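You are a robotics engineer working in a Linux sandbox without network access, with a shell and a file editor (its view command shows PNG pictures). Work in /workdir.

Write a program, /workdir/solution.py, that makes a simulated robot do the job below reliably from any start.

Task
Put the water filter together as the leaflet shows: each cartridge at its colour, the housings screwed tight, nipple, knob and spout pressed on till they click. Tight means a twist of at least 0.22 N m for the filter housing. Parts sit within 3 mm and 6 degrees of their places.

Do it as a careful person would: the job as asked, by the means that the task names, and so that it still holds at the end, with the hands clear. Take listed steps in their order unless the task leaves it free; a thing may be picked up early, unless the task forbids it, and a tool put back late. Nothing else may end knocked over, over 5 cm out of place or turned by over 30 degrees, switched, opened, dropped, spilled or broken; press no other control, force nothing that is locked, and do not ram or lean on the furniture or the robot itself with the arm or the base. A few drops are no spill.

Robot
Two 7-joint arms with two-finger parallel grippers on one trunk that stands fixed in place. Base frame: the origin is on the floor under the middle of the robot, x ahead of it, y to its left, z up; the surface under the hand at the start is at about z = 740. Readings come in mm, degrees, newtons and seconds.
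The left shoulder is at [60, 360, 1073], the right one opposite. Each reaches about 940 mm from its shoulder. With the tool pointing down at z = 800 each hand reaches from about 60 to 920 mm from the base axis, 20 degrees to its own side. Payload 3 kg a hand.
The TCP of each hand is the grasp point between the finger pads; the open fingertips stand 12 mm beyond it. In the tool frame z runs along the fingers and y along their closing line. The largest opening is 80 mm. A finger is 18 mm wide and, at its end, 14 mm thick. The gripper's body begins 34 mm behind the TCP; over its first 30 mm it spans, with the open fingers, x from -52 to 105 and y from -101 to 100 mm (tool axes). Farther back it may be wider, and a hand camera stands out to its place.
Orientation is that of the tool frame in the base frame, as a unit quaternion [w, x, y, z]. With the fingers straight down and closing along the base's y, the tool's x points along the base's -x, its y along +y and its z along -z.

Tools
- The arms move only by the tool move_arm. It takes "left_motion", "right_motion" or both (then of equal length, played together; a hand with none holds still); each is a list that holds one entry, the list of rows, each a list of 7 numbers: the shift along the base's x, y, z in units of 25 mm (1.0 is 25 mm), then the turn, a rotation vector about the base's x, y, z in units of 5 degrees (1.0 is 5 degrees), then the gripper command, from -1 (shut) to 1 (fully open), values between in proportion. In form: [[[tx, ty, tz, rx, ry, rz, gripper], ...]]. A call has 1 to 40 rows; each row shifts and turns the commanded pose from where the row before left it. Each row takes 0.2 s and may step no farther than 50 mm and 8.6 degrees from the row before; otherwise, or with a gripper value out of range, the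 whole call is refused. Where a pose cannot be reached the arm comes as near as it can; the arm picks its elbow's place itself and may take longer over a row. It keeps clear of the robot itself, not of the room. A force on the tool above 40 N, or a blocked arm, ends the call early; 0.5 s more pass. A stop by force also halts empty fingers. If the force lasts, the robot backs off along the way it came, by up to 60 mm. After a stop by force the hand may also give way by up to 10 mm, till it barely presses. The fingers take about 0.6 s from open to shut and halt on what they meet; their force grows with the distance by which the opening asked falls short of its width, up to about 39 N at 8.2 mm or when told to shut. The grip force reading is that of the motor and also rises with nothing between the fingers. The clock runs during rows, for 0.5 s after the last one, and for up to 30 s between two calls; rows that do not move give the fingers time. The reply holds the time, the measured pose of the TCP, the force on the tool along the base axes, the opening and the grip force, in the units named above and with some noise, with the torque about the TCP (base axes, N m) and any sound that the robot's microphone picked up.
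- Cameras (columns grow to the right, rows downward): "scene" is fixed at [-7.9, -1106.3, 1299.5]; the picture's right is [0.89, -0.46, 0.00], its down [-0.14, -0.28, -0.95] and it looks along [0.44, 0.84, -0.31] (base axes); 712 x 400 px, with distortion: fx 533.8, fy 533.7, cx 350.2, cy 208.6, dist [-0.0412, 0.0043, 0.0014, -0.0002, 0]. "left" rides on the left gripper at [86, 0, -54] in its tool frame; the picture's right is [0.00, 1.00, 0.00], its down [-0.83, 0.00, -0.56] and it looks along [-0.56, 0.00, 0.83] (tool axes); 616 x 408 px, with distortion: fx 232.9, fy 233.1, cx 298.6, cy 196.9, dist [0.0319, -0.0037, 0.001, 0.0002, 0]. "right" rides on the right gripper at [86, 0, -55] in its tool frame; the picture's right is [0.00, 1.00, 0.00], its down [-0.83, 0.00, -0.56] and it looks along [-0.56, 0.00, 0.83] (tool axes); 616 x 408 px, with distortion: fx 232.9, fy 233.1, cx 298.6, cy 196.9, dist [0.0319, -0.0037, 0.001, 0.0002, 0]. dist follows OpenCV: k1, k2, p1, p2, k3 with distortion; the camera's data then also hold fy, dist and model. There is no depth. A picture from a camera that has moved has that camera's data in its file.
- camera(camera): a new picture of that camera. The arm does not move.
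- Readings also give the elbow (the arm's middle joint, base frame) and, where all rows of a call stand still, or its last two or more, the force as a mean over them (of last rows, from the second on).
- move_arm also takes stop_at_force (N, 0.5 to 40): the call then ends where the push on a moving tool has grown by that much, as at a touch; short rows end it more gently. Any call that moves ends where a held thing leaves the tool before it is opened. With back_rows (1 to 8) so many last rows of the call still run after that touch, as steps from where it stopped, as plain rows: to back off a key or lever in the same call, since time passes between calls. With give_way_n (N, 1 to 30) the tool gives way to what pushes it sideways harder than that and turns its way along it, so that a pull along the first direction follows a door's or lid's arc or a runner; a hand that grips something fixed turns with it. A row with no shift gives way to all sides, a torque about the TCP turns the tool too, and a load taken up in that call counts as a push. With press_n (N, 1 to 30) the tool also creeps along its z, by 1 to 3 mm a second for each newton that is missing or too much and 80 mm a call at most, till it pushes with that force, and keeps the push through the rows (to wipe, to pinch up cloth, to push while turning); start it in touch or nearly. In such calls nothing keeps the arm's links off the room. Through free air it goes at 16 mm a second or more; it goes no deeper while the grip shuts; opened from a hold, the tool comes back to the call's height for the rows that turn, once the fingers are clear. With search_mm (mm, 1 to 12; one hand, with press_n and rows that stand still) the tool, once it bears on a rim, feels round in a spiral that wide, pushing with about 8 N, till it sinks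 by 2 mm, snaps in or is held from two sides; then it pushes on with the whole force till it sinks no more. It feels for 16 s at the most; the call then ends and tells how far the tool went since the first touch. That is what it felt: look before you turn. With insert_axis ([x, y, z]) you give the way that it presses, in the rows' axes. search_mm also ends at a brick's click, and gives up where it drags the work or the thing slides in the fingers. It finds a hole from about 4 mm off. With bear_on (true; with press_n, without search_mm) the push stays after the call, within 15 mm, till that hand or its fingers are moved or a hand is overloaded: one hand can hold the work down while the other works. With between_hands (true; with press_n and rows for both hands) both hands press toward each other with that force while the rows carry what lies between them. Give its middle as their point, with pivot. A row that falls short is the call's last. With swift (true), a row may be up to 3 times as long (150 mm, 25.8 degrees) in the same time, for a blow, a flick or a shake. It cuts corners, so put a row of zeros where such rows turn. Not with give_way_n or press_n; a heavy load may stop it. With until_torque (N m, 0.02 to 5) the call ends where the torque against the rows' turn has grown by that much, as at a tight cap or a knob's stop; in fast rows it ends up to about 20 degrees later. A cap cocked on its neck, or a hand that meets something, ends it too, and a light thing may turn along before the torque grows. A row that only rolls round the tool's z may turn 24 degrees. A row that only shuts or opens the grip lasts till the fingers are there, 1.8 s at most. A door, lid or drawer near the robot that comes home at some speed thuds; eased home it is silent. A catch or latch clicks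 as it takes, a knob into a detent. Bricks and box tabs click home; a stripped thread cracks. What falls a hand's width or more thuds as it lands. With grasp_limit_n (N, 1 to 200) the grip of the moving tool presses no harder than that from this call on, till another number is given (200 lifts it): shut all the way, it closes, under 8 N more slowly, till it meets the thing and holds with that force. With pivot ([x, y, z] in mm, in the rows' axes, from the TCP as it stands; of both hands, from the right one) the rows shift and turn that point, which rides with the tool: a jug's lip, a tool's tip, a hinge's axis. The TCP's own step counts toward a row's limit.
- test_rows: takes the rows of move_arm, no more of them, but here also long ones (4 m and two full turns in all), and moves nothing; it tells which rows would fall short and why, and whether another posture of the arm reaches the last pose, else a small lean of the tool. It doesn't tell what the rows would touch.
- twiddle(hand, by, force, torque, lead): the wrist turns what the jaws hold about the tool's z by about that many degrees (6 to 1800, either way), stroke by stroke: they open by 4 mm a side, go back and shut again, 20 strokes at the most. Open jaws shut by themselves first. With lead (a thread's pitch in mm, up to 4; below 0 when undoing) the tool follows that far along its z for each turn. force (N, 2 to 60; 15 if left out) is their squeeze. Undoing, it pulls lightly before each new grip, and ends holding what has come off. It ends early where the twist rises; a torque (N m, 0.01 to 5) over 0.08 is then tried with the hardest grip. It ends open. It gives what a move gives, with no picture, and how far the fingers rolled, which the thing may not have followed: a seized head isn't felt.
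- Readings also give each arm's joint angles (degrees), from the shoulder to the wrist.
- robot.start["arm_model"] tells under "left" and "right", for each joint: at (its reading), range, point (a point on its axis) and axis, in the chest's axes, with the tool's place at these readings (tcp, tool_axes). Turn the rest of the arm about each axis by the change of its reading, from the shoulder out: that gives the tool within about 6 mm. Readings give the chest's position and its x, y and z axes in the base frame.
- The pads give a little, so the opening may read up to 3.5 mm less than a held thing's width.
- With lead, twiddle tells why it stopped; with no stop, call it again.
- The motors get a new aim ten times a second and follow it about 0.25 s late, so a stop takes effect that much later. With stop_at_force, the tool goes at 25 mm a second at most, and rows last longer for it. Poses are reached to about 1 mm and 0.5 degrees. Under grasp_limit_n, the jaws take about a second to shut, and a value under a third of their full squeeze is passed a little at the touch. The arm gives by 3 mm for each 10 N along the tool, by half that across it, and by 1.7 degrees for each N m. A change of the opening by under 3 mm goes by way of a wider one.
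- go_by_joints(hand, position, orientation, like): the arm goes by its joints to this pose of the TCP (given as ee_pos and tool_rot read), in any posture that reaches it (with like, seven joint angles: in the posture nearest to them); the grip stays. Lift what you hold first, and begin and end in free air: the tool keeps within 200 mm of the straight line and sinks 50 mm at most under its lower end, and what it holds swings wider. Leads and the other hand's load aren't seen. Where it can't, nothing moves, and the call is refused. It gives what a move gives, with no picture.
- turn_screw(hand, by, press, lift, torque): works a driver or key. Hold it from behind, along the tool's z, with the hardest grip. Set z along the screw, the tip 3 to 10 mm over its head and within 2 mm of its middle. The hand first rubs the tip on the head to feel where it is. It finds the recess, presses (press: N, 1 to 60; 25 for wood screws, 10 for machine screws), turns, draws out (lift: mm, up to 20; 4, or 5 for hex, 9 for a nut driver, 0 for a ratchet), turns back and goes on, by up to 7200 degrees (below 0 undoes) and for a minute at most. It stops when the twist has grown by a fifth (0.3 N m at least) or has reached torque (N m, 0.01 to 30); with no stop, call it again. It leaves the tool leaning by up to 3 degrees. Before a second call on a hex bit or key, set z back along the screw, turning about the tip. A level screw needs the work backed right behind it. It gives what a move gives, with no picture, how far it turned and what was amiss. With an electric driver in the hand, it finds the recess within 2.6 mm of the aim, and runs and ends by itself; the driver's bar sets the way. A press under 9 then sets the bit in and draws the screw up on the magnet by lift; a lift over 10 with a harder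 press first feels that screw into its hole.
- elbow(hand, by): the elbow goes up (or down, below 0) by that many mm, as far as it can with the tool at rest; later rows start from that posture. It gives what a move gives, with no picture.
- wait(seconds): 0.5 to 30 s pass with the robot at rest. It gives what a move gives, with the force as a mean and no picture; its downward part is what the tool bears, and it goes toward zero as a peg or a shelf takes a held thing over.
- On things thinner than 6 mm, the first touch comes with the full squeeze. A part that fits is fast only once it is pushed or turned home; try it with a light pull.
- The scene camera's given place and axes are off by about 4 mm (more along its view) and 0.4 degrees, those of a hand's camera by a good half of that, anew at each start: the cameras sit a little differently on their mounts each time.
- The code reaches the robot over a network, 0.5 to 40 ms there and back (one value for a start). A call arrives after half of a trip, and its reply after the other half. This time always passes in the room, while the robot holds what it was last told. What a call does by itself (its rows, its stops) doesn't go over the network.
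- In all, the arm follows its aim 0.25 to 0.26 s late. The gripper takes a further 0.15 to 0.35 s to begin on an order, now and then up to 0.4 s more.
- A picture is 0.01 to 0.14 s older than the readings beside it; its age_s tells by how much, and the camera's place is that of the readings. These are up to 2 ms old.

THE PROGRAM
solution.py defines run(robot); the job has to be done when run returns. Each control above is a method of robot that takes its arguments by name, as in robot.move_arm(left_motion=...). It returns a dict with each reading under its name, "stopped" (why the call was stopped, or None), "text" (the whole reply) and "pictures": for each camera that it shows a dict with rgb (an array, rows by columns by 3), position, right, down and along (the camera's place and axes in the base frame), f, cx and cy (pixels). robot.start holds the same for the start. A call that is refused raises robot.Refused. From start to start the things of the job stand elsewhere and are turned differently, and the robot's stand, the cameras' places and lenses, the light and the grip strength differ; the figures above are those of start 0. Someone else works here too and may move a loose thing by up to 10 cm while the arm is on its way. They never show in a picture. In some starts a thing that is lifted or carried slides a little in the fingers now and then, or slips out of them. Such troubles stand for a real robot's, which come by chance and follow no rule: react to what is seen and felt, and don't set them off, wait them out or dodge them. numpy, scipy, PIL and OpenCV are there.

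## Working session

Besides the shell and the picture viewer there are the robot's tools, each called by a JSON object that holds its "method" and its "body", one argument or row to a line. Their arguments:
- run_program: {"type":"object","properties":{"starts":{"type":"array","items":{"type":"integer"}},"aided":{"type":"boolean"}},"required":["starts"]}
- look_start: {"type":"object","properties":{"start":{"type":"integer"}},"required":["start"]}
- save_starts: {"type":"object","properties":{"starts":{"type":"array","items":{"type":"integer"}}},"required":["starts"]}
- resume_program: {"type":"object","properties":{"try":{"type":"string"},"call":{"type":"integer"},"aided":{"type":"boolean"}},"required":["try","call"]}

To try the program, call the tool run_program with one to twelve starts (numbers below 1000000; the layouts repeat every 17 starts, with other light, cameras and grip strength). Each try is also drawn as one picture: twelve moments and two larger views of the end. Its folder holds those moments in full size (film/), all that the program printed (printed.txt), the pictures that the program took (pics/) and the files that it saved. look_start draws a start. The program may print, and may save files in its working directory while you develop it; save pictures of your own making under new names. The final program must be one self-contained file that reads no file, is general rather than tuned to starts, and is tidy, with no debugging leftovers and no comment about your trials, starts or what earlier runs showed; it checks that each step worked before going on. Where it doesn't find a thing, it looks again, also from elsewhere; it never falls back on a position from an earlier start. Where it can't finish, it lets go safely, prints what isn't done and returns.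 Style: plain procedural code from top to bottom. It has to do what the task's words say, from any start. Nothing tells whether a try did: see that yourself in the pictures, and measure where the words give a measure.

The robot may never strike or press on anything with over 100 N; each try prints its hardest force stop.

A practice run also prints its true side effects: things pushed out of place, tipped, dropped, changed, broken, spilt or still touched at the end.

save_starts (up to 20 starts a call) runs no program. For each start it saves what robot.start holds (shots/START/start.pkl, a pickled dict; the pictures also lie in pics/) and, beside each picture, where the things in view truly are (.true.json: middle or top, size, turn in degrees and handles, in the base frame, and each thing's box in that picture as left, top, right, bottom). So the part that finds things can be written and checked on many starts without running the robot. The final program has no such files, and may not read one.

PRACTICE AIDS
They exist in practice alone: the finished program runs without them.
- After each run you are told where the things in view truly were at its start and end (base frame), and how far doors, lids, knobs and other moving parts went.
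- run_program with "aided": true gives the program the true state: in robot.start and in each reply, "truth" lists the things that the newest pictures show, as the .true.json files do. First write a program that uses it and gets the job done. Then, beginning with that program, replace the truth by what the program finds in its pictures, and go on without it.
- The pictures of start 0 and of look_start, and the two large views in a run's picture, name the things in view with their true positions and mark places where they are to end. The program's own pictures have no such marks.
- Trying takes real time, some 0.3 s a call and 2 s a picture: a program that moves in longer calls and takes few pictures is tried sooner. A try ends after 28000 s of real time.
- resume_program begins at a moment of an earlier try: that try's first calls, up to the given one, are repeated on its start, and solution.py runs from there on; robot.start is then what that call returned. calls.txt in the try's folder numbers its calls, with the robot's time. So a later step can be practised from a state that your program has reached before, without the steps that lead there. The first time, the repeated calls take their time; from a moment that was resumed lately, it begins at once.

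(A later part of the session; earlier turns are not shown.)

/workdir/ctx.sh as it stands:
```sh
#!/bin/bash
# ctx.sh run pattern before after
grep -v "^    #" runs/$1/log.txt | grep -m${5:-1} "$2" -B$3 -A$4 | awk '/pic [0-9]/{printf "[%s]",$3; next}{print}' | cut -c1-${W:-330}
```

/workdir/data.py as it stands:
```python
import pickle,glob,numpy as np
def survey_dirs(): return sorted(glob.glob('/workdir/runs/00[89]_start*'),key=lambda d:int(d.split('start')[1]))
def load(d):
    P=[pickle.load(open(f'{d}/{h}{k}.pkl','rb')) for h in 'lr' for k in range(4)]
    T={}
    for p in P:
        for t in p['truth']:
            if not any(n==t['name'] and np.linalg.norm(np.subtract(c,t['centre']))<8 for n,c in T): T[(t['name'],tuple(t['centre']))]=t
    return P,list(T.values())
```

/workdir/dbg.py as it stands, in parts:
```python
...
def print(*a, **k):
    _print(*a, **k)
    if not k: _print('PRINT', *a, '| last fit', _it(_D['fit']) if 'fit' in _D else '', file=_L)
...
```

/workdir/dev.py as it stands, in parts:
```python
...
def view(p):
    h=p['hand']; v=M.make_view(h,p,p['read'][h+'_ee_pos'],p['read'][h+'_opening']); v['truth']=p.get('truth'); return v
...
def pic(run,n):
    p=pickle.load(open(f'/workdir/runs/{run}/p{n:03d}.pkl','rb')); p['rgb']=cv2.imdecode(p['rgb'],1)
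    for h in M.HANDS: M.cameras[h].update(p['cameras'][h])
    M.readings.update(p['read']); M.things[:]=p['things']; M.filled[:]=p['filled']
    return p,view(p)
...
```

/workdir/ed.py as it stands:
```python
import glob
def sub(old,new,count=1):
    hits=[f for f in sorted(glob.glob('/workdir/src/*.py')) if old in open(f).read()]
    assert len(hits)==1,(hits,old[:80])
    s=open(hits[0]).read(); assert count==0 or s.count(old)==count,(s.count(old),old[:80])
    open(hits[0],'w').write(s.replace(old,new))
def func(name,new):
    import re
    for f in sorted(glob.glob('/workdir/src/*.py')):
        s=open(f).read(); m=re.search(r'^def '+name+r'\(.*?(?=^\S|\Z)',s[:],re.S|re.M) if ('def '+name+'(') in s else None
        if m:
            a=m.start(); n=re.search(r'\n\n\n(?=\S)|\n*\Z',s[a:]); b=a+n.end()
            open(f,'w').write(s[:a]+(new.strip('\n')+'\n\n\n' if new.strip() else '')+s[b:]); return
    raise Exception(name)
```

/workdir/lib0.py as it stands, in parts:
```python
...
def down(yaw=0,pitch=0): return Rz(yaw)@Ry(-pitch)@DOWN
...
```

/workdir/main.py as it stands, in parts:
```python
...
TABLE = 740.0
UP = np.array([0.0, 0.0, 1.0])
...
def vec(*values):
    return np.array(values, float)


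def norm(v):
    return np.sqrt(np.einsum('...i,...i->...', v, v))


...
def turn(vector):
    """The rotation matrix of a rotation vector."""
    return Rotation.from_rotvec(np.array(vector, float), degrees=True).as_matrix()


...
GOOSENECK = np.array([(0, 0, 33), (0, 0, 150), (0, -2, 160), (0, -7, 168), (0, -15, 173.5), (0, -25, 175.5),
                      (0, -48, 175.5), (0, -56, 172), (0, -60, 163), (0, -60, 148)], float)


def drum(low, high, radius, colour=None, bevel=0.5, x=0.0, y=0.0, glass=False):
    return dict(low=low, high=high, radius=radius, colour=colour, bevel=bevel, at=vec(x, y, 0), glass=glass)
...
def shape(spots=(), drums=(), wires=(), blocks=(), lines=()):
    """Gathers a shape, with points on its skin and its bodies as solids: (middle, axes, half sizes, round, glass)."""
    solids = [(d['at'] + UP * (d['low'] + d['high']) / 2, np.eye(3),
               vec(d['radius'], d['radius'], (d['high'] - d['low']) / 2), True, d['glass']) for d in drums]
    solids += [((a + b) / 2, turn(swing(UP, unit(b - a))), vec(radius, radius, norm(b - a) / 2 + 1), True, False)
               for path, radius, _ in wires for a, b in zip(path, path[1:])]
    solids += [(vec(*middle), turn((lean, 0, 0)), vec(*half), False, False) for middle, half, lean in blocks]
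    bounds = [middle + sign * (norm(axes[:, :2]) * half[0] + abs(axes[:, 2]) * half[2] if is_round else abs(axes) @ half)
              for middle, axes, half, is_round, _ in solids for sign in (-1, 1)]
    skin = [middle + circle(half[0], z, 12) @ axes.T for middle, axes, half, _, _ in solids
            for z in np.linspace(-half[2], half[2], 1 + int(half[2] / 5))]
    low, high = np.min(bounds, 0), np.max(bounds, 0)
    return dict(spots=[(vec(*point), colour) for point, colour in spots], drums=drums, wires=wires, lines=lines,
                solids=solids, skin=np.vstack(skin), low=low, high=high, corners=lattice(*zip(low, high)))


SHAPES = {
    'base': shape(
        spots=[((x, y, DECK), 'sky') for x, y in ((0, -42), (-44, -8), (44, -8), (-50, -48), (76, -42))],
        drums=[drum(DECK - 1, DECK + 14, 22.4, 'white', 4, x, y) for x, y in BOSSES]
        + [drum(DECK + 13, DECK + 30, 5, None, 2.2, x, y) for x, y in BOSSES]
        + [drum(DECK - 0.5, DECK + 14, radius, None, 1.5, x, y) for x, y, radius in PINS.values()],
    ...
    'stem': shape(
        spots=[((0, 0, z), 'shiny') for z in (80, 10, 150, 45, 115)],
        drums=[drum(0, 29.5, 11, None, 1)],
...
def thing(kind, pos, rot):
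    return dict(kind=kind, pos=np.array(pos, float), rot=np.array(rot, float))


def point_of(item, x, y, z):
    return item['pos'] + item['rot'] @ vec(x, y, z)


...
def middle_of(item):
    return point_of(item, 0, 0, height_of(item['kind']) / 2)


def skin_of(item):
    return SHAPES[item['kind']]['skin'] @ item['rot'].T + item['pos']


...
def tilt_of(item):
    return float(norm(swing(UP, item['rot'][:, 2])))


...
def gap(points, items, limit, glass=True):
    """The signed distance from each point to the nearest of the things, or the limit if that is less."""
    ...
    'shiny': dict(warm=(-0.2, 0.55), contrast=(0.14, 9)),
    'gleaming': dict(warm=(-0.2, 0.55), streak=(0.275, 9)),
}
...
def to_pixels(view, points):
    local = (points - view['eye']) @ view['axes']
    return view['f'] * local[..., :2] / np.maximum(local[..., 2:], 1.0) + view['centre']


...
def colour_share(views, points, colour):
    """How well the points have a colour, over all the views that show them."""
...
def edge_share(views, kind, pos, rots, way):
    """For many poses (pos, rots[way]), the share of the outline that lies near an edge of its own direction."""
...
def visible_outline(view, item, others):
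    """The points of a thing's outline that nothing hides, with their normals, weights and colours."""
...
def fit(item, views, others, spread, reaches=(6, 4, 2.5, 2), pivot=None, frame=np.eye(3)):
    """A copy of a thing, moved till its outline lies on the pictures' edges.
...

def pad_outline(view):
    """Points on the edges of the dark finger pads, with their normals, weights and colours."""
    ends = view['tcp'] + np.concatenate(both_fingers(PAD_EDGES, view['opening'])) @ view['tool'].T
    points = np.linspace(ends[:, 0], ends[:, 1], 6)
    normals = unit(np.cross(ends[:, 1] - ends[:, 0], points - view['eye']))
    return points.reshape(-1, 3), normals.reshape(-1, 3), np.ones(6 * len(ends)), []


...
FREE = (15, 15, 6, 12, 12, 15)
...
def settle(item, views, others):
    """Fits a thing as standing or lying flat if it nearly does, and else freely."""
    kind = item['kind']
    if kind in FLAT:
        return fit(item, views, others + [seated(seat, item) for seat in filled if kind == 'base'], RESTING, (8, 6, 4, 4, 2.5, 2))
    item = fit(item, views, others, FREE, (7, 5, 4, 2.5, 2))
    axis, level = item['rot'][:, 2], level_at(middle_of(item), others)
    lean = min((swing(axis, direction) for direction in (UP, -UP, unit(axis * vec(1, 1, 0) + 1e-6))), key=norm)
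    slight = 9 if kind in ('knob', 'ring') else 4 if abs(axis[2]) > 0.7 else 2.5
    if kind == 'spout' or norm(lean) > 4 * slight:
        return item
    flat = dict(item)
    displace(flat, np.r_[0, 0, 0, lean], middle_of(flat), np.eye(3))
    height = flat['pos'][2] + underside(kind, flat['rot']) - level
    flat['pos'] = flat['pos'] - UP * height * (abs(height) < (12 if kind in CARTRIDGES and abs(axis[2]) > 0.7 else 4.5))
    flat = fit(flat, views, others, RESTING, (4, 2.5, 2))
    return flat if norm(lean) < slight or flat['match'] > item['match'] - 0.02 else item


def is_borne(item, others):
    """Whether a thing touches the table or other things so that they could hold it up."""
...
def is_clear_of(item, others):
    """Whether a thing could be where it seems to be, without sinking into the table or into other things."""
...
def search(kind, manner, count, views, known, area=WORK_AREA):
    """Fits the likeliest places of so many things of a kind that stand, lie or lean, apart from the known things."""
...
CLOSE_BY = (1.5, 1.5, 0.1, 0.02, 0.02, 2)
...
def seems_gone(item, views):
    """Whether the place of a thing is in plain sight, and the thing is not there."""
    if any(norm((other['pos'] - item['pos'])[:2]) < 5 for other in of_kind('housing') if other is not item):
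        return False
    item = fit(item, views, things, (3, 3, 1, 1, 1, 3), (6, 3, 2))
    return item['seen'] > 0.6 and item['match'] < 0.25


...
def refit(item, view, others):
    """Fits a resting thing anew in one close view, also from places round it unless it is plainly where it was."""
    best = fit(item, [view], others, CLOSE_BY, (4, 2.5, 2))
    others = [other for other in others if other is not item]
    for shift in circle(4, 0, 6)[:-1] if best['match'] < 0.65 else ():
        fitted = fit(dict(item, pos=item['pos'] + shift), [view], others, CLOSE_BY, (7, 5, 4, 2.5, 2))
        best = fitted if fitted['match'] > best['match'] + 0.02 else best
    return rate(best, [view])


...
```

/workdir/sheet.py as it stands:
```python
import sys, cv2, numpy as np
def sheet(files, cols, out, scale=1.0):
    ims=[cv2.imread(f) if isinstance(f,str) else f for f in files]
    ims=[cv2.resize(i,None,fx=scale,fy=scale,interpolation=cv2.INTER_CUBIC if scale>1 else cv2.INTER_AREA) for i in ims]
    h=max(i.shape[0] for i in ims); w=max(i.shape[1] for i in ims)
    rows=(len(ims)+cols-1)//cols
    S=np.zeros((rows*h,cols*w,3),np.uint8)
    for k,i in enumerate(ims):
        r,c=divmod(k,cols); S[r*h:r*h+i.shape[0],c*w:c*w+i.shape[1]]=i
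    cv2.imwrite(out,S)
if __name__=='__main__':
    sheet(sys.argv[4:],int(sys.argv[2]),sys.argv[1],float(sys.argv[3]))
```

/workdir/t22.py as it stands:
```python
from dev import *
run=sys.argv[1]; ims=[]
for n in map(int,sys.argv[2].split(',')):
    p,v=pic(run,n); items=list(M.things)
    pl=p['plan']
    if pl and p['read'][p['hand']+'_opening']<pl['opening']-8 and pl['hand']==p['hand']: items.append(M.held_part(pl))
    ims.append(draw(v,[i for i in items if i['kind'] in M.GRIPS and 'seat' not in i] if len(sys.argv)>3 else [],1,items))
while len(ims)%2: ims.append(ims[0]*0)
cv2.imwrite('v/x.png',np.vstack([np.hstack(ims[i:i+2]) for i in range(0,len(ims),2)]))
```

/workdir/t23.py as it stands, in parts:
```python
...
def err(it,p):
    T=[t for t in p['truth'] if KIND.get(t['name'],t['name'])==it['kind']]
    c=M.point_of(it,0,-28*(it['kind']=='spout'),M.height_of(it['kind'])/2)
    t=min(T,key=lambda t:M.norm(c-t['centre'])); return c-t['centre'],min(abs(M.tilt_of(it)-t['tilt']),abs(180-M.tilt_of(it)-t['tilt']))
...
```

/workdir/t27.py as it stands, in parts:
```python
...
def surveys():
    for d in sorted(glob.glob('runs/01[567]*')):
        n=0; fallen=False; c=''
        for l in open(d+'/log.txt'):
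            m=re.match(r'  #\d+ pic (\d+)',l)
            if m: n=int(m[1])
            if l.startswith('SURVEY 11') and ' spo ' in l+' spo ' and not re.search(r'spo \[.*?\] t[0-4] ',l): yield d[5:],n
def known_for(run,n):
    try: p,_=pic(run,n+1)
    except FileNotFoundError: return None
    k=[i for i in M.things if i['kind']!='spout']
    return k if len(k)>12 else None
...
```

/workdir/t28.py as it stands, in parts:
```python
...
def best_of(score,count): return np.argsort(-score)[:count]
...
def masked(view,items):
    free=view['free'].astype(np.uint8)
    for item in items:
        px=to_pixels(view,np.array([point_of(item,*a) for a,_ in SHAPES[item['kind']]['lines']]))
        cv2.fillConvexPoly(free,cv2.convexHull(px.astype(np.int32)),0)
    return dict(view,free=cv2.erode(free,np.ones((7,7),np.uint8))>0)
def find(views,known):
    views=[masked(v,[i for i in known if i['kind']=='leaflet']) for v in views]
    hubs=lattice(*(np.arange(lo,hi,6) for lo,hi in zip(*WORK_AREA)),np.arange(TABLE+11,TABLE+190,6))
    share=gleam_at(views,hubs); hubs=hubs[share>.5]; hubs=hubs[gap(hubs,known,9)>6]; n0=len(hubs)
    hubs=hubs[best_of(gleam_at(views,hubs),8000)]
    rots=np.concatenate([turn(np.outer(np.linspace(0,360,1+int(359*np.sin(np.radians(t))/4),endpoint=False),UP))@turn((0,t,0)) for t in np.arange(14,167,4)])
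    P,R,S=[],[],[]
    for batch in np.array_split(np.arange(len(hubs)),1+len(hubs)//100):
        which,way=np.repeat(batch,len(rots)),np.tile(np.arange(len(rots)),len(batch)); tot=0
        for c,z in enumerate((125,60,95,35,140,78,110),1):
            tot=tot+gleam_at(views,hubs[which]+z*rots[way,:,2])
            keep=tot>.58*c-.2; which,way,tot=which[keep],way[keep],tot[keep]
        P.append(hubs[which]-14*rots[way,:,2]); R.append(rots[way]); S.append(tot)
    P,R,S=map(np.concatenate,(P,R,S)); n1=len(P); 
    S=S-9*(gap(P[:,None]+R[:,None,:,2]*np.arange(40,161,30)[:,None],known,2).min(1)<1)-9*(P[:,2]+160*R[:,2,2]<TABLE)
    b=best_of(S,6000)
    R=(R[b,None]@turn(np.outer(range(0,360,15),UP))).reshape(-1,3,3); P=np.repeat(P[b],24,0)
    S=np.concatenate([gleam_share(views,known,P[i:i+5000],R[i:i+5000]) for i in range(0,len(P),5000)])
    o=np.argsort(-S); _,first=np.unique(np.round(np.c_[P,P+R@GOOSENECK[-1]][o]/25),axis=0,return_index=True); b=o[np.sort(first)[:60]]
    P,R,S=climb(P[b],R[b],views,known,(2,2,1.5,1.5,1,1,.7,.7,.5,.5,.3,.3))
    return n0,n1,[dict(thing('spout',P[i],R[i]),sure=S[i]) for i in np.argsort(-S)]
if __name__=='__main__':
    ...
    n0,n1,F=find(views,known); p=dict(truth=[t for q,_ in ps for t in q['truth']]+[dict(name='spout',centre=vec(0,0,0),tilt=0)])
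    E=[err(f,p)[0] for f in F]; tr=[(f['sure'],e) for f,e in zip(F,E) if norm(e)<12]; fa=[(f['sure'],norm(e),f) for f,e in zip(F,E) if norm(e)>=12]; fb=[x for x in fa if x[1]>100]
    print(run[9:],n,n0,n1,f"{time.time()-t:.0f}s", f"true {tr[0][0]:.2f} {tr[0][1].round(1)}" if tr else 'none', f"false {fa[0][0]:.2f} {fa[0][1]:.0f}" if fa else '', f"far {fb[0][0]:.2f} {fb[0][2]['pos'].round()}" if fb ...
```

```bash
cd /workdir; python3 - <<'E'
s=open('t28.py').read()
s=s.replace("""        px=to_pixels(view,np.array([point_of(item,*a) for a,_ in SHAPES[item['kind']]['lines']]))
""","""        px=to_pixels(view,np.array([point_of(item,*a) for a,_ in SHAPES[item['kind']]['lines']]) if item['kind']=='leaflet' else skin_of(item))
""").replace("i['kind']=='leaflet']) for","i['kind'] in ('leaflet','housing')]) for")
s=s.replace("    b=best_of(S,6000)\n","    b=best_of(S,60000); b=b[S[b]>0]; S[b]*=1+9*edge_share(views,'stem',P[b],R[b],np.arange(len(b))); b=best_of(S,3000)\n")
s=s.replace("    return n0,n1,[dict(thing('spout',P[i],R[i]),sure=S[i]) for i in np.argsort(-S)]","    E=edge_share(views,'spout',P,R,np.arange(len(P))); T=np.sqrt(np.maximum(S,0)*E)\n    return n0,n1,[dict(thing('spout',P[i],R[i]),sure=T[i],g=S[i],e=E[i]) for i in np.argsort(-T)]")
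s=s.replace("tr=[(f['sure'],e)","tr=[(f['sure'],e,f)").replace("{tr[0][1].round(1)}","g{tr[0][2]['g']:.2f} e{tr[0][2]['e']:.2f} {norm(tr[0][1]):.1f}").replace("{fb[0][2]['pos'].round()}","g{fb[0][2]['g']:.2f} e{fb[0][2]['e']:.2f} {fb[0][2]['pos'].round()}")
open('t28.py','w').write(s)
E
export OMP_NUM_THREADS=1; python3 t28.py 0 > v/a.txt & python3 t28.py 1 > v/b.txt; wait; sort v/a.txt v/b.txt
```

```text
36 286 3004 8914 7s true 0.71 g0.65 e0.77 2.4 false 0.53 47 far 0.48 g0.44 e0.52 [594.  86. 787.]
36 297 4288 15119 9s true 0.63 g0.57 e0.69 2.7 false 0.50 314 far 0.50 g0.48 e0.51 [714. 164. 907.]
36 311 2852 7422 7s true 0.72 g0.68 e0.76 2.9 false 0.55 34 far 0.48 g0.44 e0.51 [593.  78. 805.]
36 324 5223 45433 10s none false 0.52 479 far 0.52 g0.49 e0.55 [767. 120. 755.]
38 110 4867 22809 8s true 0.75 g0.75 e0.74 0.4 false 0.61 14 far 0.46 g0.47 e0.44 [519. -10. 924.]
38 120 10411 77475 13s true 0.74 g0.73 e0.76 1.3 false 0.59 26 far 0.52 g0.51 e0.54 [ 569. -217.  907.]
38 132 4282 13550 7s true 0.72 g0.70 e0.74 0.7 false 0.61 32 far 0.43 g0.48 e0.39 [611. -39. 882.]
38 143 6071 29991 9s true 0.76 g0.73 e0.80 1.4 false 0.61 33 far 0.49 g0.48 e0.50 [618. -93. 890.]
38 99 6305 26384 10s true 0.74 g0.73 e0.75 0.8 false 0.63 31 far 0.50 g0.50 e0.49 [ 549. -167.  927.]
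41 164 9774 150369 14s none false 0.57 146 far 0.57 g0.57 e0.57 [442.   9. 755.]
41 175 5130 34995 9s true 0.67 g0.62 e0.72 1.8 false 0.55 19 far 0.47 g0.44 e0.50 [483. 149. 784.]
41 186 7714 107923 14s true 0.68 g0.62 e0.74 2.0 false 0.57 172 far 0.57 g0.58 e0.55 [509.   3. 767.]
41 197 4325 16948 7s true 0.65 g0.61 e0.70 1.6 false 0.55 17 far 0.46 g0.45 e0.47 [522. -11. 855.]
41 208 9583 143475 14s none false 0.57 145 far 0.57 g0.57 e0.57 [444.  -1. 766.]
43 104 4288 79007 9s true 0.71 g0.68 e0.75 2.7 false 0.63 36 
43 115 8470 182270 16s true 0.65 g0.61 e0.69 3.2 false 0.57 107 far 0.57 g0.57 e0.58 [ 533. -237.  932.]
43 126 5157 85265 10s true 0.72 g0.68 e0.76 2.3 false 0.66 13 
43 137 5420 27072 9s true 0.72 g0.69 e0.76 3.1 false 0.61 13 far 0.49 g0.52 e0.46 [ 504. -221.  927.]
43 147 2981 11171 6s true 0.70 g0.64 e0.76 1.5 false 0.60 35 far 0.43 g0.44 e0.42 [ 528. -383.  911.]
44 100 7105 89166 14s none false 0.56 863 far 0.56 g0.50 e0.61 [561. 143. 908.]
44 111 3472 34583 9s none false 0.50 811 far 0.50 g0.50 e0.49 [756. -45. 788.]
44 121 10009 166127 16s none false 0.57 819 far 0.57 g0.54 e0.60 [ 575. -184.  906.]
44 140 7204 95211 15s none false 0.54 863 far 0.54 g0.49 e0.60 [563. 144. 908.]
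44 90 7382 88805 14s none false 0.55 864 far 0.55 g0.53 e0.57 [563. 145. 908.]
45 96 7332 109913 16s none false 0.55 200 far 0.55 g0.53 e0.57 [785.  89. 802.]
46 107 6304 72765 12s true 0.56 g0.50 e0.63 2.3 false 0.56 54 far 0.53 g0.57 e0.49 [516.   3. 757.]
46 117 3693 9587 7s true 0.57 g0.51 e0.64 1.7 false 0.51 15 far 0.42 g0.44 e0.40 [592. -39. 916.]
46 128 8799 113299 16s true 0.62 g0.57 e0.67 5.4 false 0.56 51 far 0.54 g0.54 e0.54 [444.   6. 755.]
48 112 2860 16461 7s none false 0.49 807 far 0.49 g0.45 e0.55 [593. -36. 791.]
48 122 7720 55866 13s none false 0.51 893 far 0.51 g0.47 e0.55 [558. 267. 916.]
48 140 3357 7870 7s none false 0.47 815 far 0.47 g0.49 e0.46 [ 522. -111.  909.]
48 151 3702 9017 7s none false 0.46 813 far 0.46 g0.48 e0.45 [ 532. -114.  907.]
48 162 2755 18649 8s none false 0.49 811 far 0.49 g0.46 e0.53 [593. -38. 801.]
```

```bash
cd /workdir; cat > e8.py <<'E'
from ed import *
sub("""def pad_outline(view):""","""def without_sight_of(view, items):
    \"\"\"The view with the pixels that show some things masked.\"\"\"
    free = view['free'].astype(np.uint8)
    for item in items:
        cv2.fillConvexPoly(free, cv2.convexHull(to_pixels(view, skin_of(item)).astype(np.int32)), 0)
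    return dict(view, free=cv2.erode(free, np.ones((7, 7), np.uint8)) > 0)


def gleam_share(views, others, pos, rots):
    \"\"\"For many poses of the spout: how well it gleams from end to end and no farther, and just touches something.\"\"\"
    core, beyond = (points @ rots.transpose(0, 2, 1) + pos[:, None] for points in (SPOUT_CORE, BEYOND_SPOUT))
    along, aside = (np.sqrt(colour_share(views, points + 2.3 * UP, 'gleaming')) for points in (core, beyond))
    room = np.minimum(gap(core, others, 30), core[..., 2] - TABLE) - np.where(SPOUT_CORE[:, 2] < 30, 11, 5.5)
    return along.mean(1) - 0.5 * along.std(1) - 0.3 * aside.mean(1) - 0.01 * abs(room.min(1))


def fit_gleam(spout, views, others, spread):
    \"\"\"Fits a spout that is down. Its rim then melts into its shadow, but a bright streak runs along its top.\"\"\"
    views = [without_sight_of(view, [item for item in others if item['kind'] in ('leaflet', 'housing')]) for view in views]
    others = [item for item in others if item['kind'] != 'spout']
    spins = np.outer(range(0, 360, 30) if spread == FREE else [0] * 3, UP)
    pos, rots = np.tile(spout['pos'], (len(spins), 1)), spout['rot'] @ turn(spins)
    sizes = vec(2, 2, 2.5, 1.5, 1.5, 1.5, 5) if spread == FREE else vec(1, 1, 0, 0, 0, 0.7, 0)
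    chance = np.random.RandomState(0)
    for scale in np.geomspace(2.2, 0.25, 14):
        steps = chance.randn(40, len(spins), 7) * sizes * scale
        steps[0] = 0
        steps, middles = steps.reshape(-1, 7), np.tile(pos + 110 * rots[..., 2], (40, 1))
        rots = turn(steps[:, 3:6]) @ np.tile(rots, (40, 1, 1)) @ turn(steps[:, 6:] * UP)
        pos = middles + steps[:, :3] - 110 * rots[..., 2]
        score = gleam_share(views, others, pos, rots)
        best = score.reshape(40, -1).argmax(0) * len(spins) + np.arange(len(spins))
        pos, rots, score = pos[best], rots[best], score[best]
    edges = edge_share(views, 'spout', pos, rots, np.arange(len(pos)))
    match = score * np.sqrt(edges)
    spout = dict(spout, pos=pos[match.argmax()], rot=rots[match.argmax()], match=match.max(), g=score[match.argmax()], e=edges[match.argmax()])
    return dict(spout, seen=sum(visible_outline(view, spout, others)[4] for view in views))


def fit_resting(item, views, others, spread, reaches):
    if item['kind'] == 'spout' and tilt_of(item) > 20:
        return fit_gleam(item, views, others, spread)
    return fit(item, views, others, spread, reaches)


def pad_outline(view):""")
sub("""(0, -60, 163), (0, -60, 148)], float)
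""","""(0, -60, 163), (0, -60, 148)], float)
SPOUT_CORE = np.vstack([np.outer(range(4, 150, 12), UP), GOOSENECK[2:-1], (GOOSENECK[1:-1] + GOOSENECK[2:]) / 2])
BEYOND_SPOUT = vec((0, 0, -7), (0, 0, -14), (0, 0, 190), (0, 0, 200), (0, 14, 175), (0, -74, 175), (0, -60, 138), (0, -60, 190))
""")
sub("""            for z in np.linspace(-half[2], half[2], 1 + int(half[2] / 5))]
""","""            for z in np.linspace(-half[2], half[2], 1 + int(half[2] / 5))] if drums or wires else lines
""")
sub("    item = fit(item, views, others, FREE, (7, 5, 4, 2.5, 2))","    item = fit_resting(item, views, others, FREE, (7, 5, 4, 2.5, 2))")
sub("    item = fit(item, views, things, (3, 3, 1, 1, 1, 3), (6, 3, 2))","    item = fit_resting(item, views, things, (3, 3, 1, 1, 1, 3), (6, 3, 2))")
sub("    best = fit(item, [view], others, CLOSE_BY, (4, 2.5, 2))","    best = fit_resting(item, [view], others, CLOSE_BY, (4, 2.5, 2))")
sub("        fitted = fit(dict(item, pos=item['pos'] + shift), [view]","        fitted = fit_resting(dict(item, pos=item['pos'] + shift), [view]")
sub("spots=[((0, 0, z), 'shiny') for z in (80, 10, 150, 45, 115)]","spots=[((0, 0, z), 'glinting') for z in (80, 10, 150, 45, 115)]")
sub("""    'gleaming': dict(""","""    'glinting': dict(warm=(-0.2, 0.55), contrast=(0.14, 9), streak=(0.1, 9)),
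    'gleaming': dict(""")
E
python3 e8.py; cat > t30.py <<'E'
from t27 import surveys,known_for
from t23 import *
from main import *
for run,n in list(surveys())[int(sys.argv[1])::2]:
    known=known_for(run,n)
    if not known: continue
    ps=[pic(run,i) for i in range(n-7,n+1)]; views=[v for _,v in ps]; t=time.time()
    F=search('spout','lying',1,views,known); t1=time.time()-t; F+=search('spout','leaning',1,views,known)
    for f in F: f['sure']*=1 if is_borne(f,known) else .65
    F=sorted([f for f in F if is_clear_of(f,known)],key=lambda f:-f['sure']); p=dict(truth=[t for q,_ in ps for t in q['truth']]+[dict(name='spout',centre=vec(0,0,0),tilt=0)])
    E=[norm(err(f,p)[0]) for f in F]; d=lambda f,e:f"{f['sure']:.2f} g{f.get('g',0):.2f} e{f.get('e',0):.2f} s{f['seen']:.1f} d{e:.1f}"
    print(run[9:],n,f"{t1:.0f}/{time.time()-t:.0f}s",'T',[d(f,e) for f,e in zip(F,E) if e<12][:1],'F',[d(f,e)+str(f['pos'].round())+str(round(tilt_of(f))) for f,e in zip(F,E) if e>=12][:1],flush=True)
E
export OMP_NUM_THREADS=1; timeout 570 python3 t30.py 0 > v/a.txt & timeout 570 python3 t30.py 1 > v/b.txt; wait; sort v/a.txt v/b.txt
```

```text
36 286 3/27s T ['0.55 g0.65 e0.77 s6.1 d2.4'] F ['0.32 g0.44 e0.56 s5.8 d26.0[588.  -9. 754.]91']
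36 297 3/22s T ['0.45 g0.57 e0.70 s4.4 d2.5'] F ['0.30 g0.43 e0.55 s3.5 d319.2[632. 215. 799.]107']
36 311 3/17s T ['0.58 g0.69 e0.76 s6.1 d3.5'] F ['0.32 g0.45 e0.57 s5.7 d41.6[657. -58. 766.]96']
36 324 4/32s T [] F ['0.36 g0.52 e0.56 s2.5 d479.0[766. 120. 756.]93']
38 110 3/28s T ['0.62 g0.76 e0.74 s4.3 d1.0'] F ['0.33 g0.48 e0.54 s4.3 d37.2[462. -45. 755.]91']
38 120 5/34s T ['0.60 g0.74 e0.77 s3.4 d1.3'] F ['0.33 g0.45 e0.62 s2.9 d283.8[580. 115. 764.]96']
38 132 4/30s T ['0.58 g0.71 e0.74 s4.7 d0.6'] F ['0.33 g0.46 e0.58 s4.8 d43.8[457. -60. 758.]91']
38 143 4/28s T ['0.62 g0.74 e0.79 s4.5 d1.2'] F ['0.37 g0.49 e0.63 s4.2 d53.0[610. -63. 758.]91']
38 99 5/33s T ['0.60 g0.74 e0.75 s4.0 d1.6'] F ['0.37 g0.52 e0.58 s3.8 d47.1[464. -46. 757.]91']
41 164 3/26s T ['0.51 g0.62 e0.77 s3.7 d2.1'] F ['0.36 g0.50 e0.58 s3.2 d28.3[443. -97. 752.]93']
41 175 4/29s T ['0.51 g0.64 e0.72 s4.4 d1.5'] F ['0.34 g0.47 e0.57 s4.7 d24.8[438. -98. 752.]93']
41 186 3/26s T ['0.51 g0.64 e0.74 s3.7 d2.5'] F ['0.37 g0.51 e0.60 s3.6 d33.1[442. -98. 752.]92']
41 197 3/24s T ['0.50 g0.63 e0.70 s4.0 d1.1'] F ['0.32 g0.47 e0.51 s4.2 d27.4[442. -97. 752.]93']
41 208 3/26s T ['0.52 g0.63 e0.76 s3.7 d2.0'] F ['0.36 g0.50 e0.59 s3.2 d28.7[443. -97. 752.]92']
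43 104 6/34s T ['0.55 g0.69 e0.75 s2.8 d2.7'] F ['0.42 g0.57 e0.64 s2.6 d45.1[ 480. -251.  791.]95']
43 115 6/33s T ['0.48 g0.62 e0.70 s2.8 d2.0'] F ['0.40 g0.59 e0.56 s2.6 d41.0[557. -73. 783.]93']
43 126 5/33s T ['0.57 g0.70 e0.76 s3.8 d2.7'] F ['0.42 g0.61 e0.55 s3.7 d39.3[558. -63. 781.]91']
43 137 4/24s T ['0.57 g0.70 e0.77 s3.6 d3.9'] F ['0.42 g0.55 e0.67 s3.5 d16.0[ 717. -282.  757.]91']
43 147 3/29s T ['0.54 g0.66 e0.76 s4.8 d1.6'] F ['0.34 g0.46 e0.61 s4.4 d50.1[ 543. -337.  757.]91']
44 100 7/29s T [] F ['0.34 g0.53 e0.50 s2.3 d777.1[716. -63. 757.]92']
44 111 4/25s T [] F ['0.31 g0.44 e0.53 s4.1 d813.4[771.  93. 753.]93']
44 121 3/27s T [] F ['0.24 g0.39 e0.43 s3.4 d940.6[599. 433. 765.]91']
44 140 3/25s T [] F ['0.29 g0.49 e0.53 s2.0 d819.8[769.  96. 761.]95']
44 90 4/27s T [] F ['0.32 g0.51 e0.54 s2.0 d819.7[762.  95. 763.]96']
45 96 8/31s T [] F ['0.36 g0.53 e0.54 s2.6 d206.2[602. 162. 791.]105']
46 107 3/24s T ['0.40 g0.56 e0.58 s3.0 d11.2'] F ['0.28 g0.42 e0.53 s2.9 d422.0[709. 136. 773.]93']
46 117 2/25s T ['0.39 g0.51 e0.66 s3.5 d1.9'] F ['0.19 g0.46 e0.49 s3.4 d23.9[ 584. -218.  772.]82']
46 128 5/28s T ['0.46 g0.60 e0.67 s3.2 d6.9'] F ['0.37 g0.56 e0.54 s2.2 d241.8[444.   5. 758.]93']
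48 112 2/25s T [] F ['0.18 g0.30 e0.42 s3.0 d817.5[472.  40. 778.]97']
48 122 2/26s T [] F ['0.31 g0.44 e0.56 s3.2 d828.6[489.  92. 773.]99']
48 140 2/20s T [] F ['0.25 g0.39 e0.50 s3.0 d823.0[490.  90. 763.]95']
48 151 2/21s T [] F ['0.27 g0.41 e0.51 s3.3 d826.4[489.  91. 768.]96']
48 162 2/20s T [] F ['0.19 g0.32 e0.42 s2.2 d793.7[521. 167. 752.]88']
```

```bash
cd /workdir; W=220 ./ctx.sh 017_start45 "TESTDROP spout" 0 30 1 | grep -v onseat | head -8; W=220 ./ctx.sh 017_start46 "TESTDROP spout" 0 300 1 | grep -v onseat | sed 's/\(\[[0-9]*\]\)\(\[[0-9]*\]\)*\(\[[0-9]*\]\)/\1..\3/' | head -20;  W=220 ./ctx.sh 017_start38 "TESTDROP spout" 0 300 1 | grep -v onseat | sed 's/\(\[[0-9]*\]\)\(\[[0-9]*\]\)*\(\[[0-9]*\]\)/\1..\3/' | sed -n 7,30p;  W=220 ./ctx.sh 017_start36 "TESTDROP spout" 0 300 1 | grep -v onseat | sed 's/\(\[[0-9]*\]\)\(\[[0-9]*\]\)*\(\[[0-9]*\]\)/\1..\3/' | sed -n 2,18p
```

```text
PRINT Looking again: a move was stopped: TESTDROP spout | last fit spout [675.4 -294.2 748.1] t1.8 m0.82 s0.7 sure0.73 err[1.5 0.7 -0.3] truetilt1 yaw-90.0
SURVEY 11 real1306  spo [767 -24 774] t5 0.61
CARRY #348 real1306 spout right c-19.1 h154 [765 -36 927] lean5 yaw48 -> [767 -25 927] lean0 yaw48 ('spout', 108.0, -45.0, 32.0)
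[97] close spout [766.6 -23.3 773.7] t4.8 m0.60 s0.9 sure0.47 err[0.6 0.4 -0.4] truetilt5 yaw-22.0 moved [-0.8 0.3 -0.0]
[98] inhand shift[-0.3 0.0 -0.1] turn[1.1 0.1 0.9] m0.70 err[0.7 0.2 -0.7] truetilt2 yaw-23.0
 base base [683.7 58.6 741.1] t0.0 m0.95 s0.4 sure0.56 err[1.7 1.6 1.1] truetilt0 yaw-22.0 h-22.0
[99] base base [683.6 58.6 741.1] t0.0 m0.94 s0.3 sure0.54 err[1.6 1.6 1.1] truetilt0 yaw-22.0 h-22.1
[100][101][102][103][104][105][106][107]SURVEY 12 real1392  
PRINT Looking again: a move was stopped: TESTDROP spout | last fit spout [546.5 -342.2 747.7] t1.6 m0.73 s0.7 sure0.58 err[1.5 -0.4 -0.6] truetilt1 yaw-101.0
[100]..[107]SURVEY 11 real1785  spo [799 32 748] t90 0.49
[108]..[109] study spout [820.3 44.2 729.1] t82.0 m0.60 s1.1 sure0.49 err[324.9 203.0 -39.3] truetilt73 yaw-69.0 [-0.17 -0.98 0.14]
PRINT Looking again: no spout was found that can be brought to its seat | last fit spout [802.7 28.6 741.8] t89.9 m0.46 s1.6 sure0.40 err[314.7 190.2 -40.0] truetilt73 yaw-69.0
[110]..[117]SURVEY 11 real2312  spo [586 -222 750] t69 0.41
[118]..[119] study spout [584.7 -218.9 758.1] t73.2 m0.55 s1.9 sure0.48 err[-0.7 5.7 -0.1] truetilt73 yaw-69.0 [-0.90 -0.33 0.29]
CARRY #484 real2338 spout left c6.2 h151 [449 -269 802] lean73 yaw-170 -> [679 19 923] lean0 yaw-95 ('spout', 108.0, -45.0, 32.0)
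[120] close spout [582.4 -219.3 758.1] t73.2 m0.47 s0.8 sure0.36 err[-2.4 3.4 -0.1] truetilt73 yaw-69.0 moved [-1.6 -2.2 0.0]
PRINT Looking again: the spout did not come up | last fit spout [583.4 -219.4 757.9] t73.2 m0.53 s0.8 sure0.48 err[-1.5 3.7 -0.3] truetilt73 yaw-69.0
[121]..[128]SURVEY 11 real2815  spo [582 -216 754] t72 0.49
[129]..[130] study spout [581.7 -219.9 756.9] t73.9 m0.55 s1.9 sure0.48 err[1.4 -0.1 -2.8] truetilt73 yaw-69.0 [-0.89 -0.37 0.28]
CARRY #512 real2844 spout left c9.2 h151 [448 -275 799] lean74 yaw-162 -> [679 19 923] lean0 yaw-95 ('spout', 108.0, -45.0, 32.0)
[131] close spout [580.8 -219.0 756.9] t73.9 m0.60 s0.8 sure0.43 err[-0.2 2.4 -2.8] truetilt73 yaw-69.0 moved [-1.5 2.3 0.0]
[132] inhand shift[0.0 -0.0 -0.0] turn[0.2 0.2 -1.0] m0.68 err[-2.7 -2.9 -0.8] truetilt1 yaw0.0
 base base [574.3 72.2 740.1] t0.1 m0.89 s0.1 sure0.22 err[-0.7 0.1 0.1] truetilt0 yaw-4.0 h-4.4
[133] base base [574.0 72.3 740.1] t0.1 m0.91 s0.1 sure0.22 err[-0.9 0.3 0.1] truetilt0 yaw-4.0 h-4.6
[134]..[141]SURVEY 12 real2921  
PRINT The water filter is put together. | last fit spout [678.8 19.0 772.0] t0.3 m0.50 s1.0 sure0.00 err[-1.5 -0.4 -0.6] truetilt0 yaw0.0
[111]..[112] study spout [818.4 293.1 743.8] t87.2 m0.62 s1.0 sure0.50 err[289.8 275.2 -27.8] truetilt93 yaw-101.0 [0.04 -1.00 0.05]
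PRINT Looking again: no spout was found that can be brought to its seat | last fit spout [815.5 305.2 767.4] t103.1 m0.43 s1.0 sure0.36 err[291.7 296.6 -27.4] truetilt93 yaw-101.0
[113]..[120]SURVEY 11 real2353  spo [615 -159 756] t91 0.52
[121]..[122] study spout [636.1 -140.8 722.1] t75.2 m0.67 s0.9 sure0.52 err[7.4 -18.1 -31.1] truetilt93 yaw-101.0 [-0.89 0.38 0.26]
CARRY #455 real2387 spout left c20.8 h132 [520 -92 761] lean0 yaw-23 -> [560 -281 878] lean75 yaw-180 
[123] close spout [636.0 -141.7 722.1] t75.2 m0.44 s0.6 sure0.30 err[9.1 -16.2 -31.1] truetilt93 yaw-101.0 moved [1.2 1.9 -0.0]
[124]PRINT Looking again: the spout lies askew in the fingers | last fit spout [610.8 -280.6 795.6] t12.6 m0.21 s0.6 sure0.00 err[48.8 13.4 -23.8] truetilt17 yaw7.0
[125]..[132]SURVEY 11 real2527  spo [618 -132 752] t91 0.53
[133]..[134] study spout [618.5 -126.0 756.5] t92.9 m0.46 s2.0 sure0.41 err[1.3 3.7 -4.0] truetilt92 yaw-96.0 [-0.93 0.38 -0.05]
CARRY #494 real2583 spout left c4.5 h91 [534 -92 760] lean0 yaw-15 -> [650 -134 772] lean0 yaw-60 
[135] close spout [616.8 -132.7 756.5] t92.9 m0.52 s1.0 sure0.42 err[0.9 -1.4 -4.0] truetilt92 yaw-96.0 moved [-0.9 -4.9 0.0]
PRINT Looking again: the spout was pulled out of a tight spot | last fit spout [616.1 -129.2 756.6] t92.2 m0.40 s1.0 sure0.41 err[0.0 2.1 -2.4] truetilt92 yaw-96.0
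[136]..[143]SURVEY 11 real2977  spo [695 -213 760] t95 0.46
[144]..[145] study spout [695.9 -212.9 761.3] t94.3 m0.52 s2.0 sure0.46 err[2.6 -0.8 -2.8] truetilt92 yaw-135.0 [-0.48 0.87 -0.08]
CARRY #529 real3012 spout left c24.7 h62 [666 -159 762] lean19 yaw-61 -> [567 -275 808] lean75 yaw80 
[146] close spout [695.1 -212.0 761.3] t94.3 m0.65 s0.5 sure0.31 err[0.3 -0.3 -2.8] truetilt92 yaw-135.0 moved [-2.1 0.1 0.0]
[147] inhand shift[-2.0 -0.1 0.5] turn[0.1 1.0 -0.5] m0.65 err[-0.4 -2.4 -1.6] truetilt2 yaw-92.0
CARRY #550 real3063 spout right c3.6 h151 [565 -282 898] lean0 yaw20 -> [613 51 923] lean0 yaw24 ('spout', 108.0, -45.0, 32.0)
[148] close spout [568.8 -279.9 746.6] t0.0 m0.51 s0.8 sure0.36 err[1.8 0.7 -13.9] truetilt1 yaw-92.0 moved [3.8 2.4 0.0]
[149] inhand shift[0.2 -0.0 0.1] turn[0.0 -0.2 -0.0] m0.49 err[5.3 2.0 -1.1] truetilt4 yaw-86.0
 base base [650.2 161.7 740.2] t0.0 m0.59 s0.2 sure0.16 err[1.2 -0.4 0.2] truetilt0 yaw-86.0 h-86.1
[150] base base [649.0 160.9 740.2] t0.0 m0.92 s0.3 sure0.49 err[1.0 -0.2 0.2] truetilt0 yaw-87.0 h-86.6
[151]..[158]SURVEY 12 real3136  
PRINT The water filter is put together. | last fit spout [610.5 50.4 771.7] t0.1 m0.74 s1.8 sure0.00 err[0.7 -0.3 -0.8] truetilt0 yaw-87.0
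[279]..[286]SURVEY 11 real3011  spo [683 -159 747] t89 0.42
[287]..[288] study spout [685.3 -154.6 750.8] t91.5 m0.48 s1.9 sure0.43 err[4.1 1.8 -1.1] truetilt95 yaw121.0 [-0.54 0.84 -0.03]
CARRY #866 real3046 spout right c3.0 h156 [551 -56 754] lean0 yaw120 -> [591 -74 763] lean0 yaw75 
[289] close spout [686.5 -162.2 750.8] t91.5 m0.51 s0.7 sure0.37 err[6.5 -4.5 -1.1] truetilt95 yaw121.0 moved [2.6 -6.7 -0.0]
PRINT Looking again: the spout was pulled out of a tight spot | last fit spout [686.5 -162.2 750.8] t91.5 m0.51 s0.7 sure0.43 err[6.5 -4.5 -1.1] truetilt95 yaw121.0
[290]..[297]SURVEY 11 real3247  spo [609 -232 761] t92 0.43
[298]..[299] study spout [609.6 -231.0 760.9] t92.4 m0.48 s2.0 sure0.43 err[-0.6 0.3 -0.5] truetilt93 yaw145.0 [0.26 0.96 -0.04]
CARRY #899 real3275 spout right c66.9 h98 [635 -136 762] lean32 yaw75 -> [671 -300 844] lean60 yaw70 
[300] close spout [613.5 -231.5 760.9] t92.4 m0.44 s1.0 sure0.35 err[3.5 -0.1 -0.5] truetilt93 yaw145.0 moved [4.1 -0.5 0.0]
[301] inhand shift[1.6 -0.4 1.0] turn[0.3 -1.5 0.3] m0.68 err[1.0 -0.6 -1.1] truetilt1 yaw-117.0
[302] inhand shift[1.5 -0.5 1.0] turn[0.5 -1.7 0.3] m0.70 err[1.9 4.4 -1.6] truetilt2 yaw-107.0
[303] inhand shift[1.3 -0.6 1.0] turn[0.5 -3.7 0.3] m0.67 err[3.2 8.5 -2.4] truetilt1 yaw-97.0
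PRINT Looking again: the spout did not go onto its seat | last fit socket [709.7 -215.1 738.3] t0.2 m0.73 s0.2 sure0.67
[304]..[311]SURVEY 11 real3547  spo [603 -225 762] t92 0.48
[312]..[313] study spout [604.2 -226.4 760.6] t92.3 m0.50 s2.0 sure0.44 err[-0.1 -1.0 -0.1] truetilt93 yaw141.0 [0.31 0.95 -0.04]
CARRY #950 real3573 spout right c67.8 h98 [635 -133 762] lean32 yaw72 -> [674 -301 844] lean60 yaw100 
[314] close spout [607.0 -226.8 760.6] t92.3 m0.40 s1.0 sure0.32 err[3.3 -1.4 -0.1] truetilt93 yaw141.0 moved [3.4 -0.6 0.0]
```

```bash
cd /workdir; python3 t22.py 017_start41 78,89,100,111 o; cat > t31.py <<'E'
from dev import *
import re
from t23 import err
for d in sorted(glob.glob('runs/01[567]*')):
    n=0; prev=''; carry=False
    for l in open(d+'/log.txt'):
        m=re.match(r'  #\d+ pic (\d+)',l)
        if l.startswith('CARRY'): carry=True
        if m and carry:
            carry=False; p,v=pic(d[5:],int(m[1])); lo=p['plan']['loose']
            lo=min(M.things,key=lambda i:M.norm(i['pos']-lo['pos'])+99*(i['kind']!=lo['kind']))
            f=M.refit(lo,v,M.things); mv=M.norm(M.middle_of(f)-M.middle_of(lo))
            try: e0,e1=err(lo,p)[0],err(f,p)[0]
            except ValueError: e0=e1=np.full(3,999.)
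            if f['sure']<.36 or mv>4 or M.norm(e1[:2])>3: print(d[9:],m[1],lo['kind'][:6],f"t{M.tilt_of(lo):.0f} m{f['match']:.2f} seen{f['seen']:.1f} sure{f['sure']:.2f} mv{mv:.1f} e0 {M.norm(e0[:2]):.1f} e1 {M.norm(e1[:2]):.1f} z{e0[2]:.1f}")
E
OMP_NUM_THREADS=1 python3 t31.py
```

```text
start12 59 spout t1 m0.66 seen0.8 sure0.51 mv2.8 e0 2.4 e1 3.4 z-3.0
start14 28 sedime t0 m0.03 seen1.0 sure0.01 mv0.6 e0 22.8 e1 23.4 z0.3
start4 49 housin t93 m0.46 seen1.0 sure0.35 mv2.3 e0 1.2 e1 3.3 z-0.8
start4 51 housin t0 m0.30 seen0.8 sure0.20 mv10.5 e0 19.2 e1 8.7 z0.0
start4 66 housin t90 m0.09 seen1.0 sure0.04 mv6.3 e0 20.1 e1 18.8 z0.2
start22 81 spout t4 m0.34 seen0.8 sure0.24 mv0.0 e0 344.6 e1 344.5 z115.8
start22 130 spout t4 m0.38 seen0.8 sure0.22 mv5.1 e0 392.0 e1 395.1 z114.4
start23 58 spout t1 m0.63 seen0.8 sure0.48 mv4.0 e0 2.6 e1 3.9 z1.3
start25 26 sedime t0 m0.81 seen1.0 sure0.63 mv11.6 e0 12.2 e1 0.6 z0.3Traceback (most recent call last):
  File "/workdir/t31.py", line 11, in <module>
    lo=min(M.things,key=lambda i:M.norm(i['pos']-lo['pos'])+99*(i['kind']!=lo['kind']))
ValueError: min() iterable argument is empty
```

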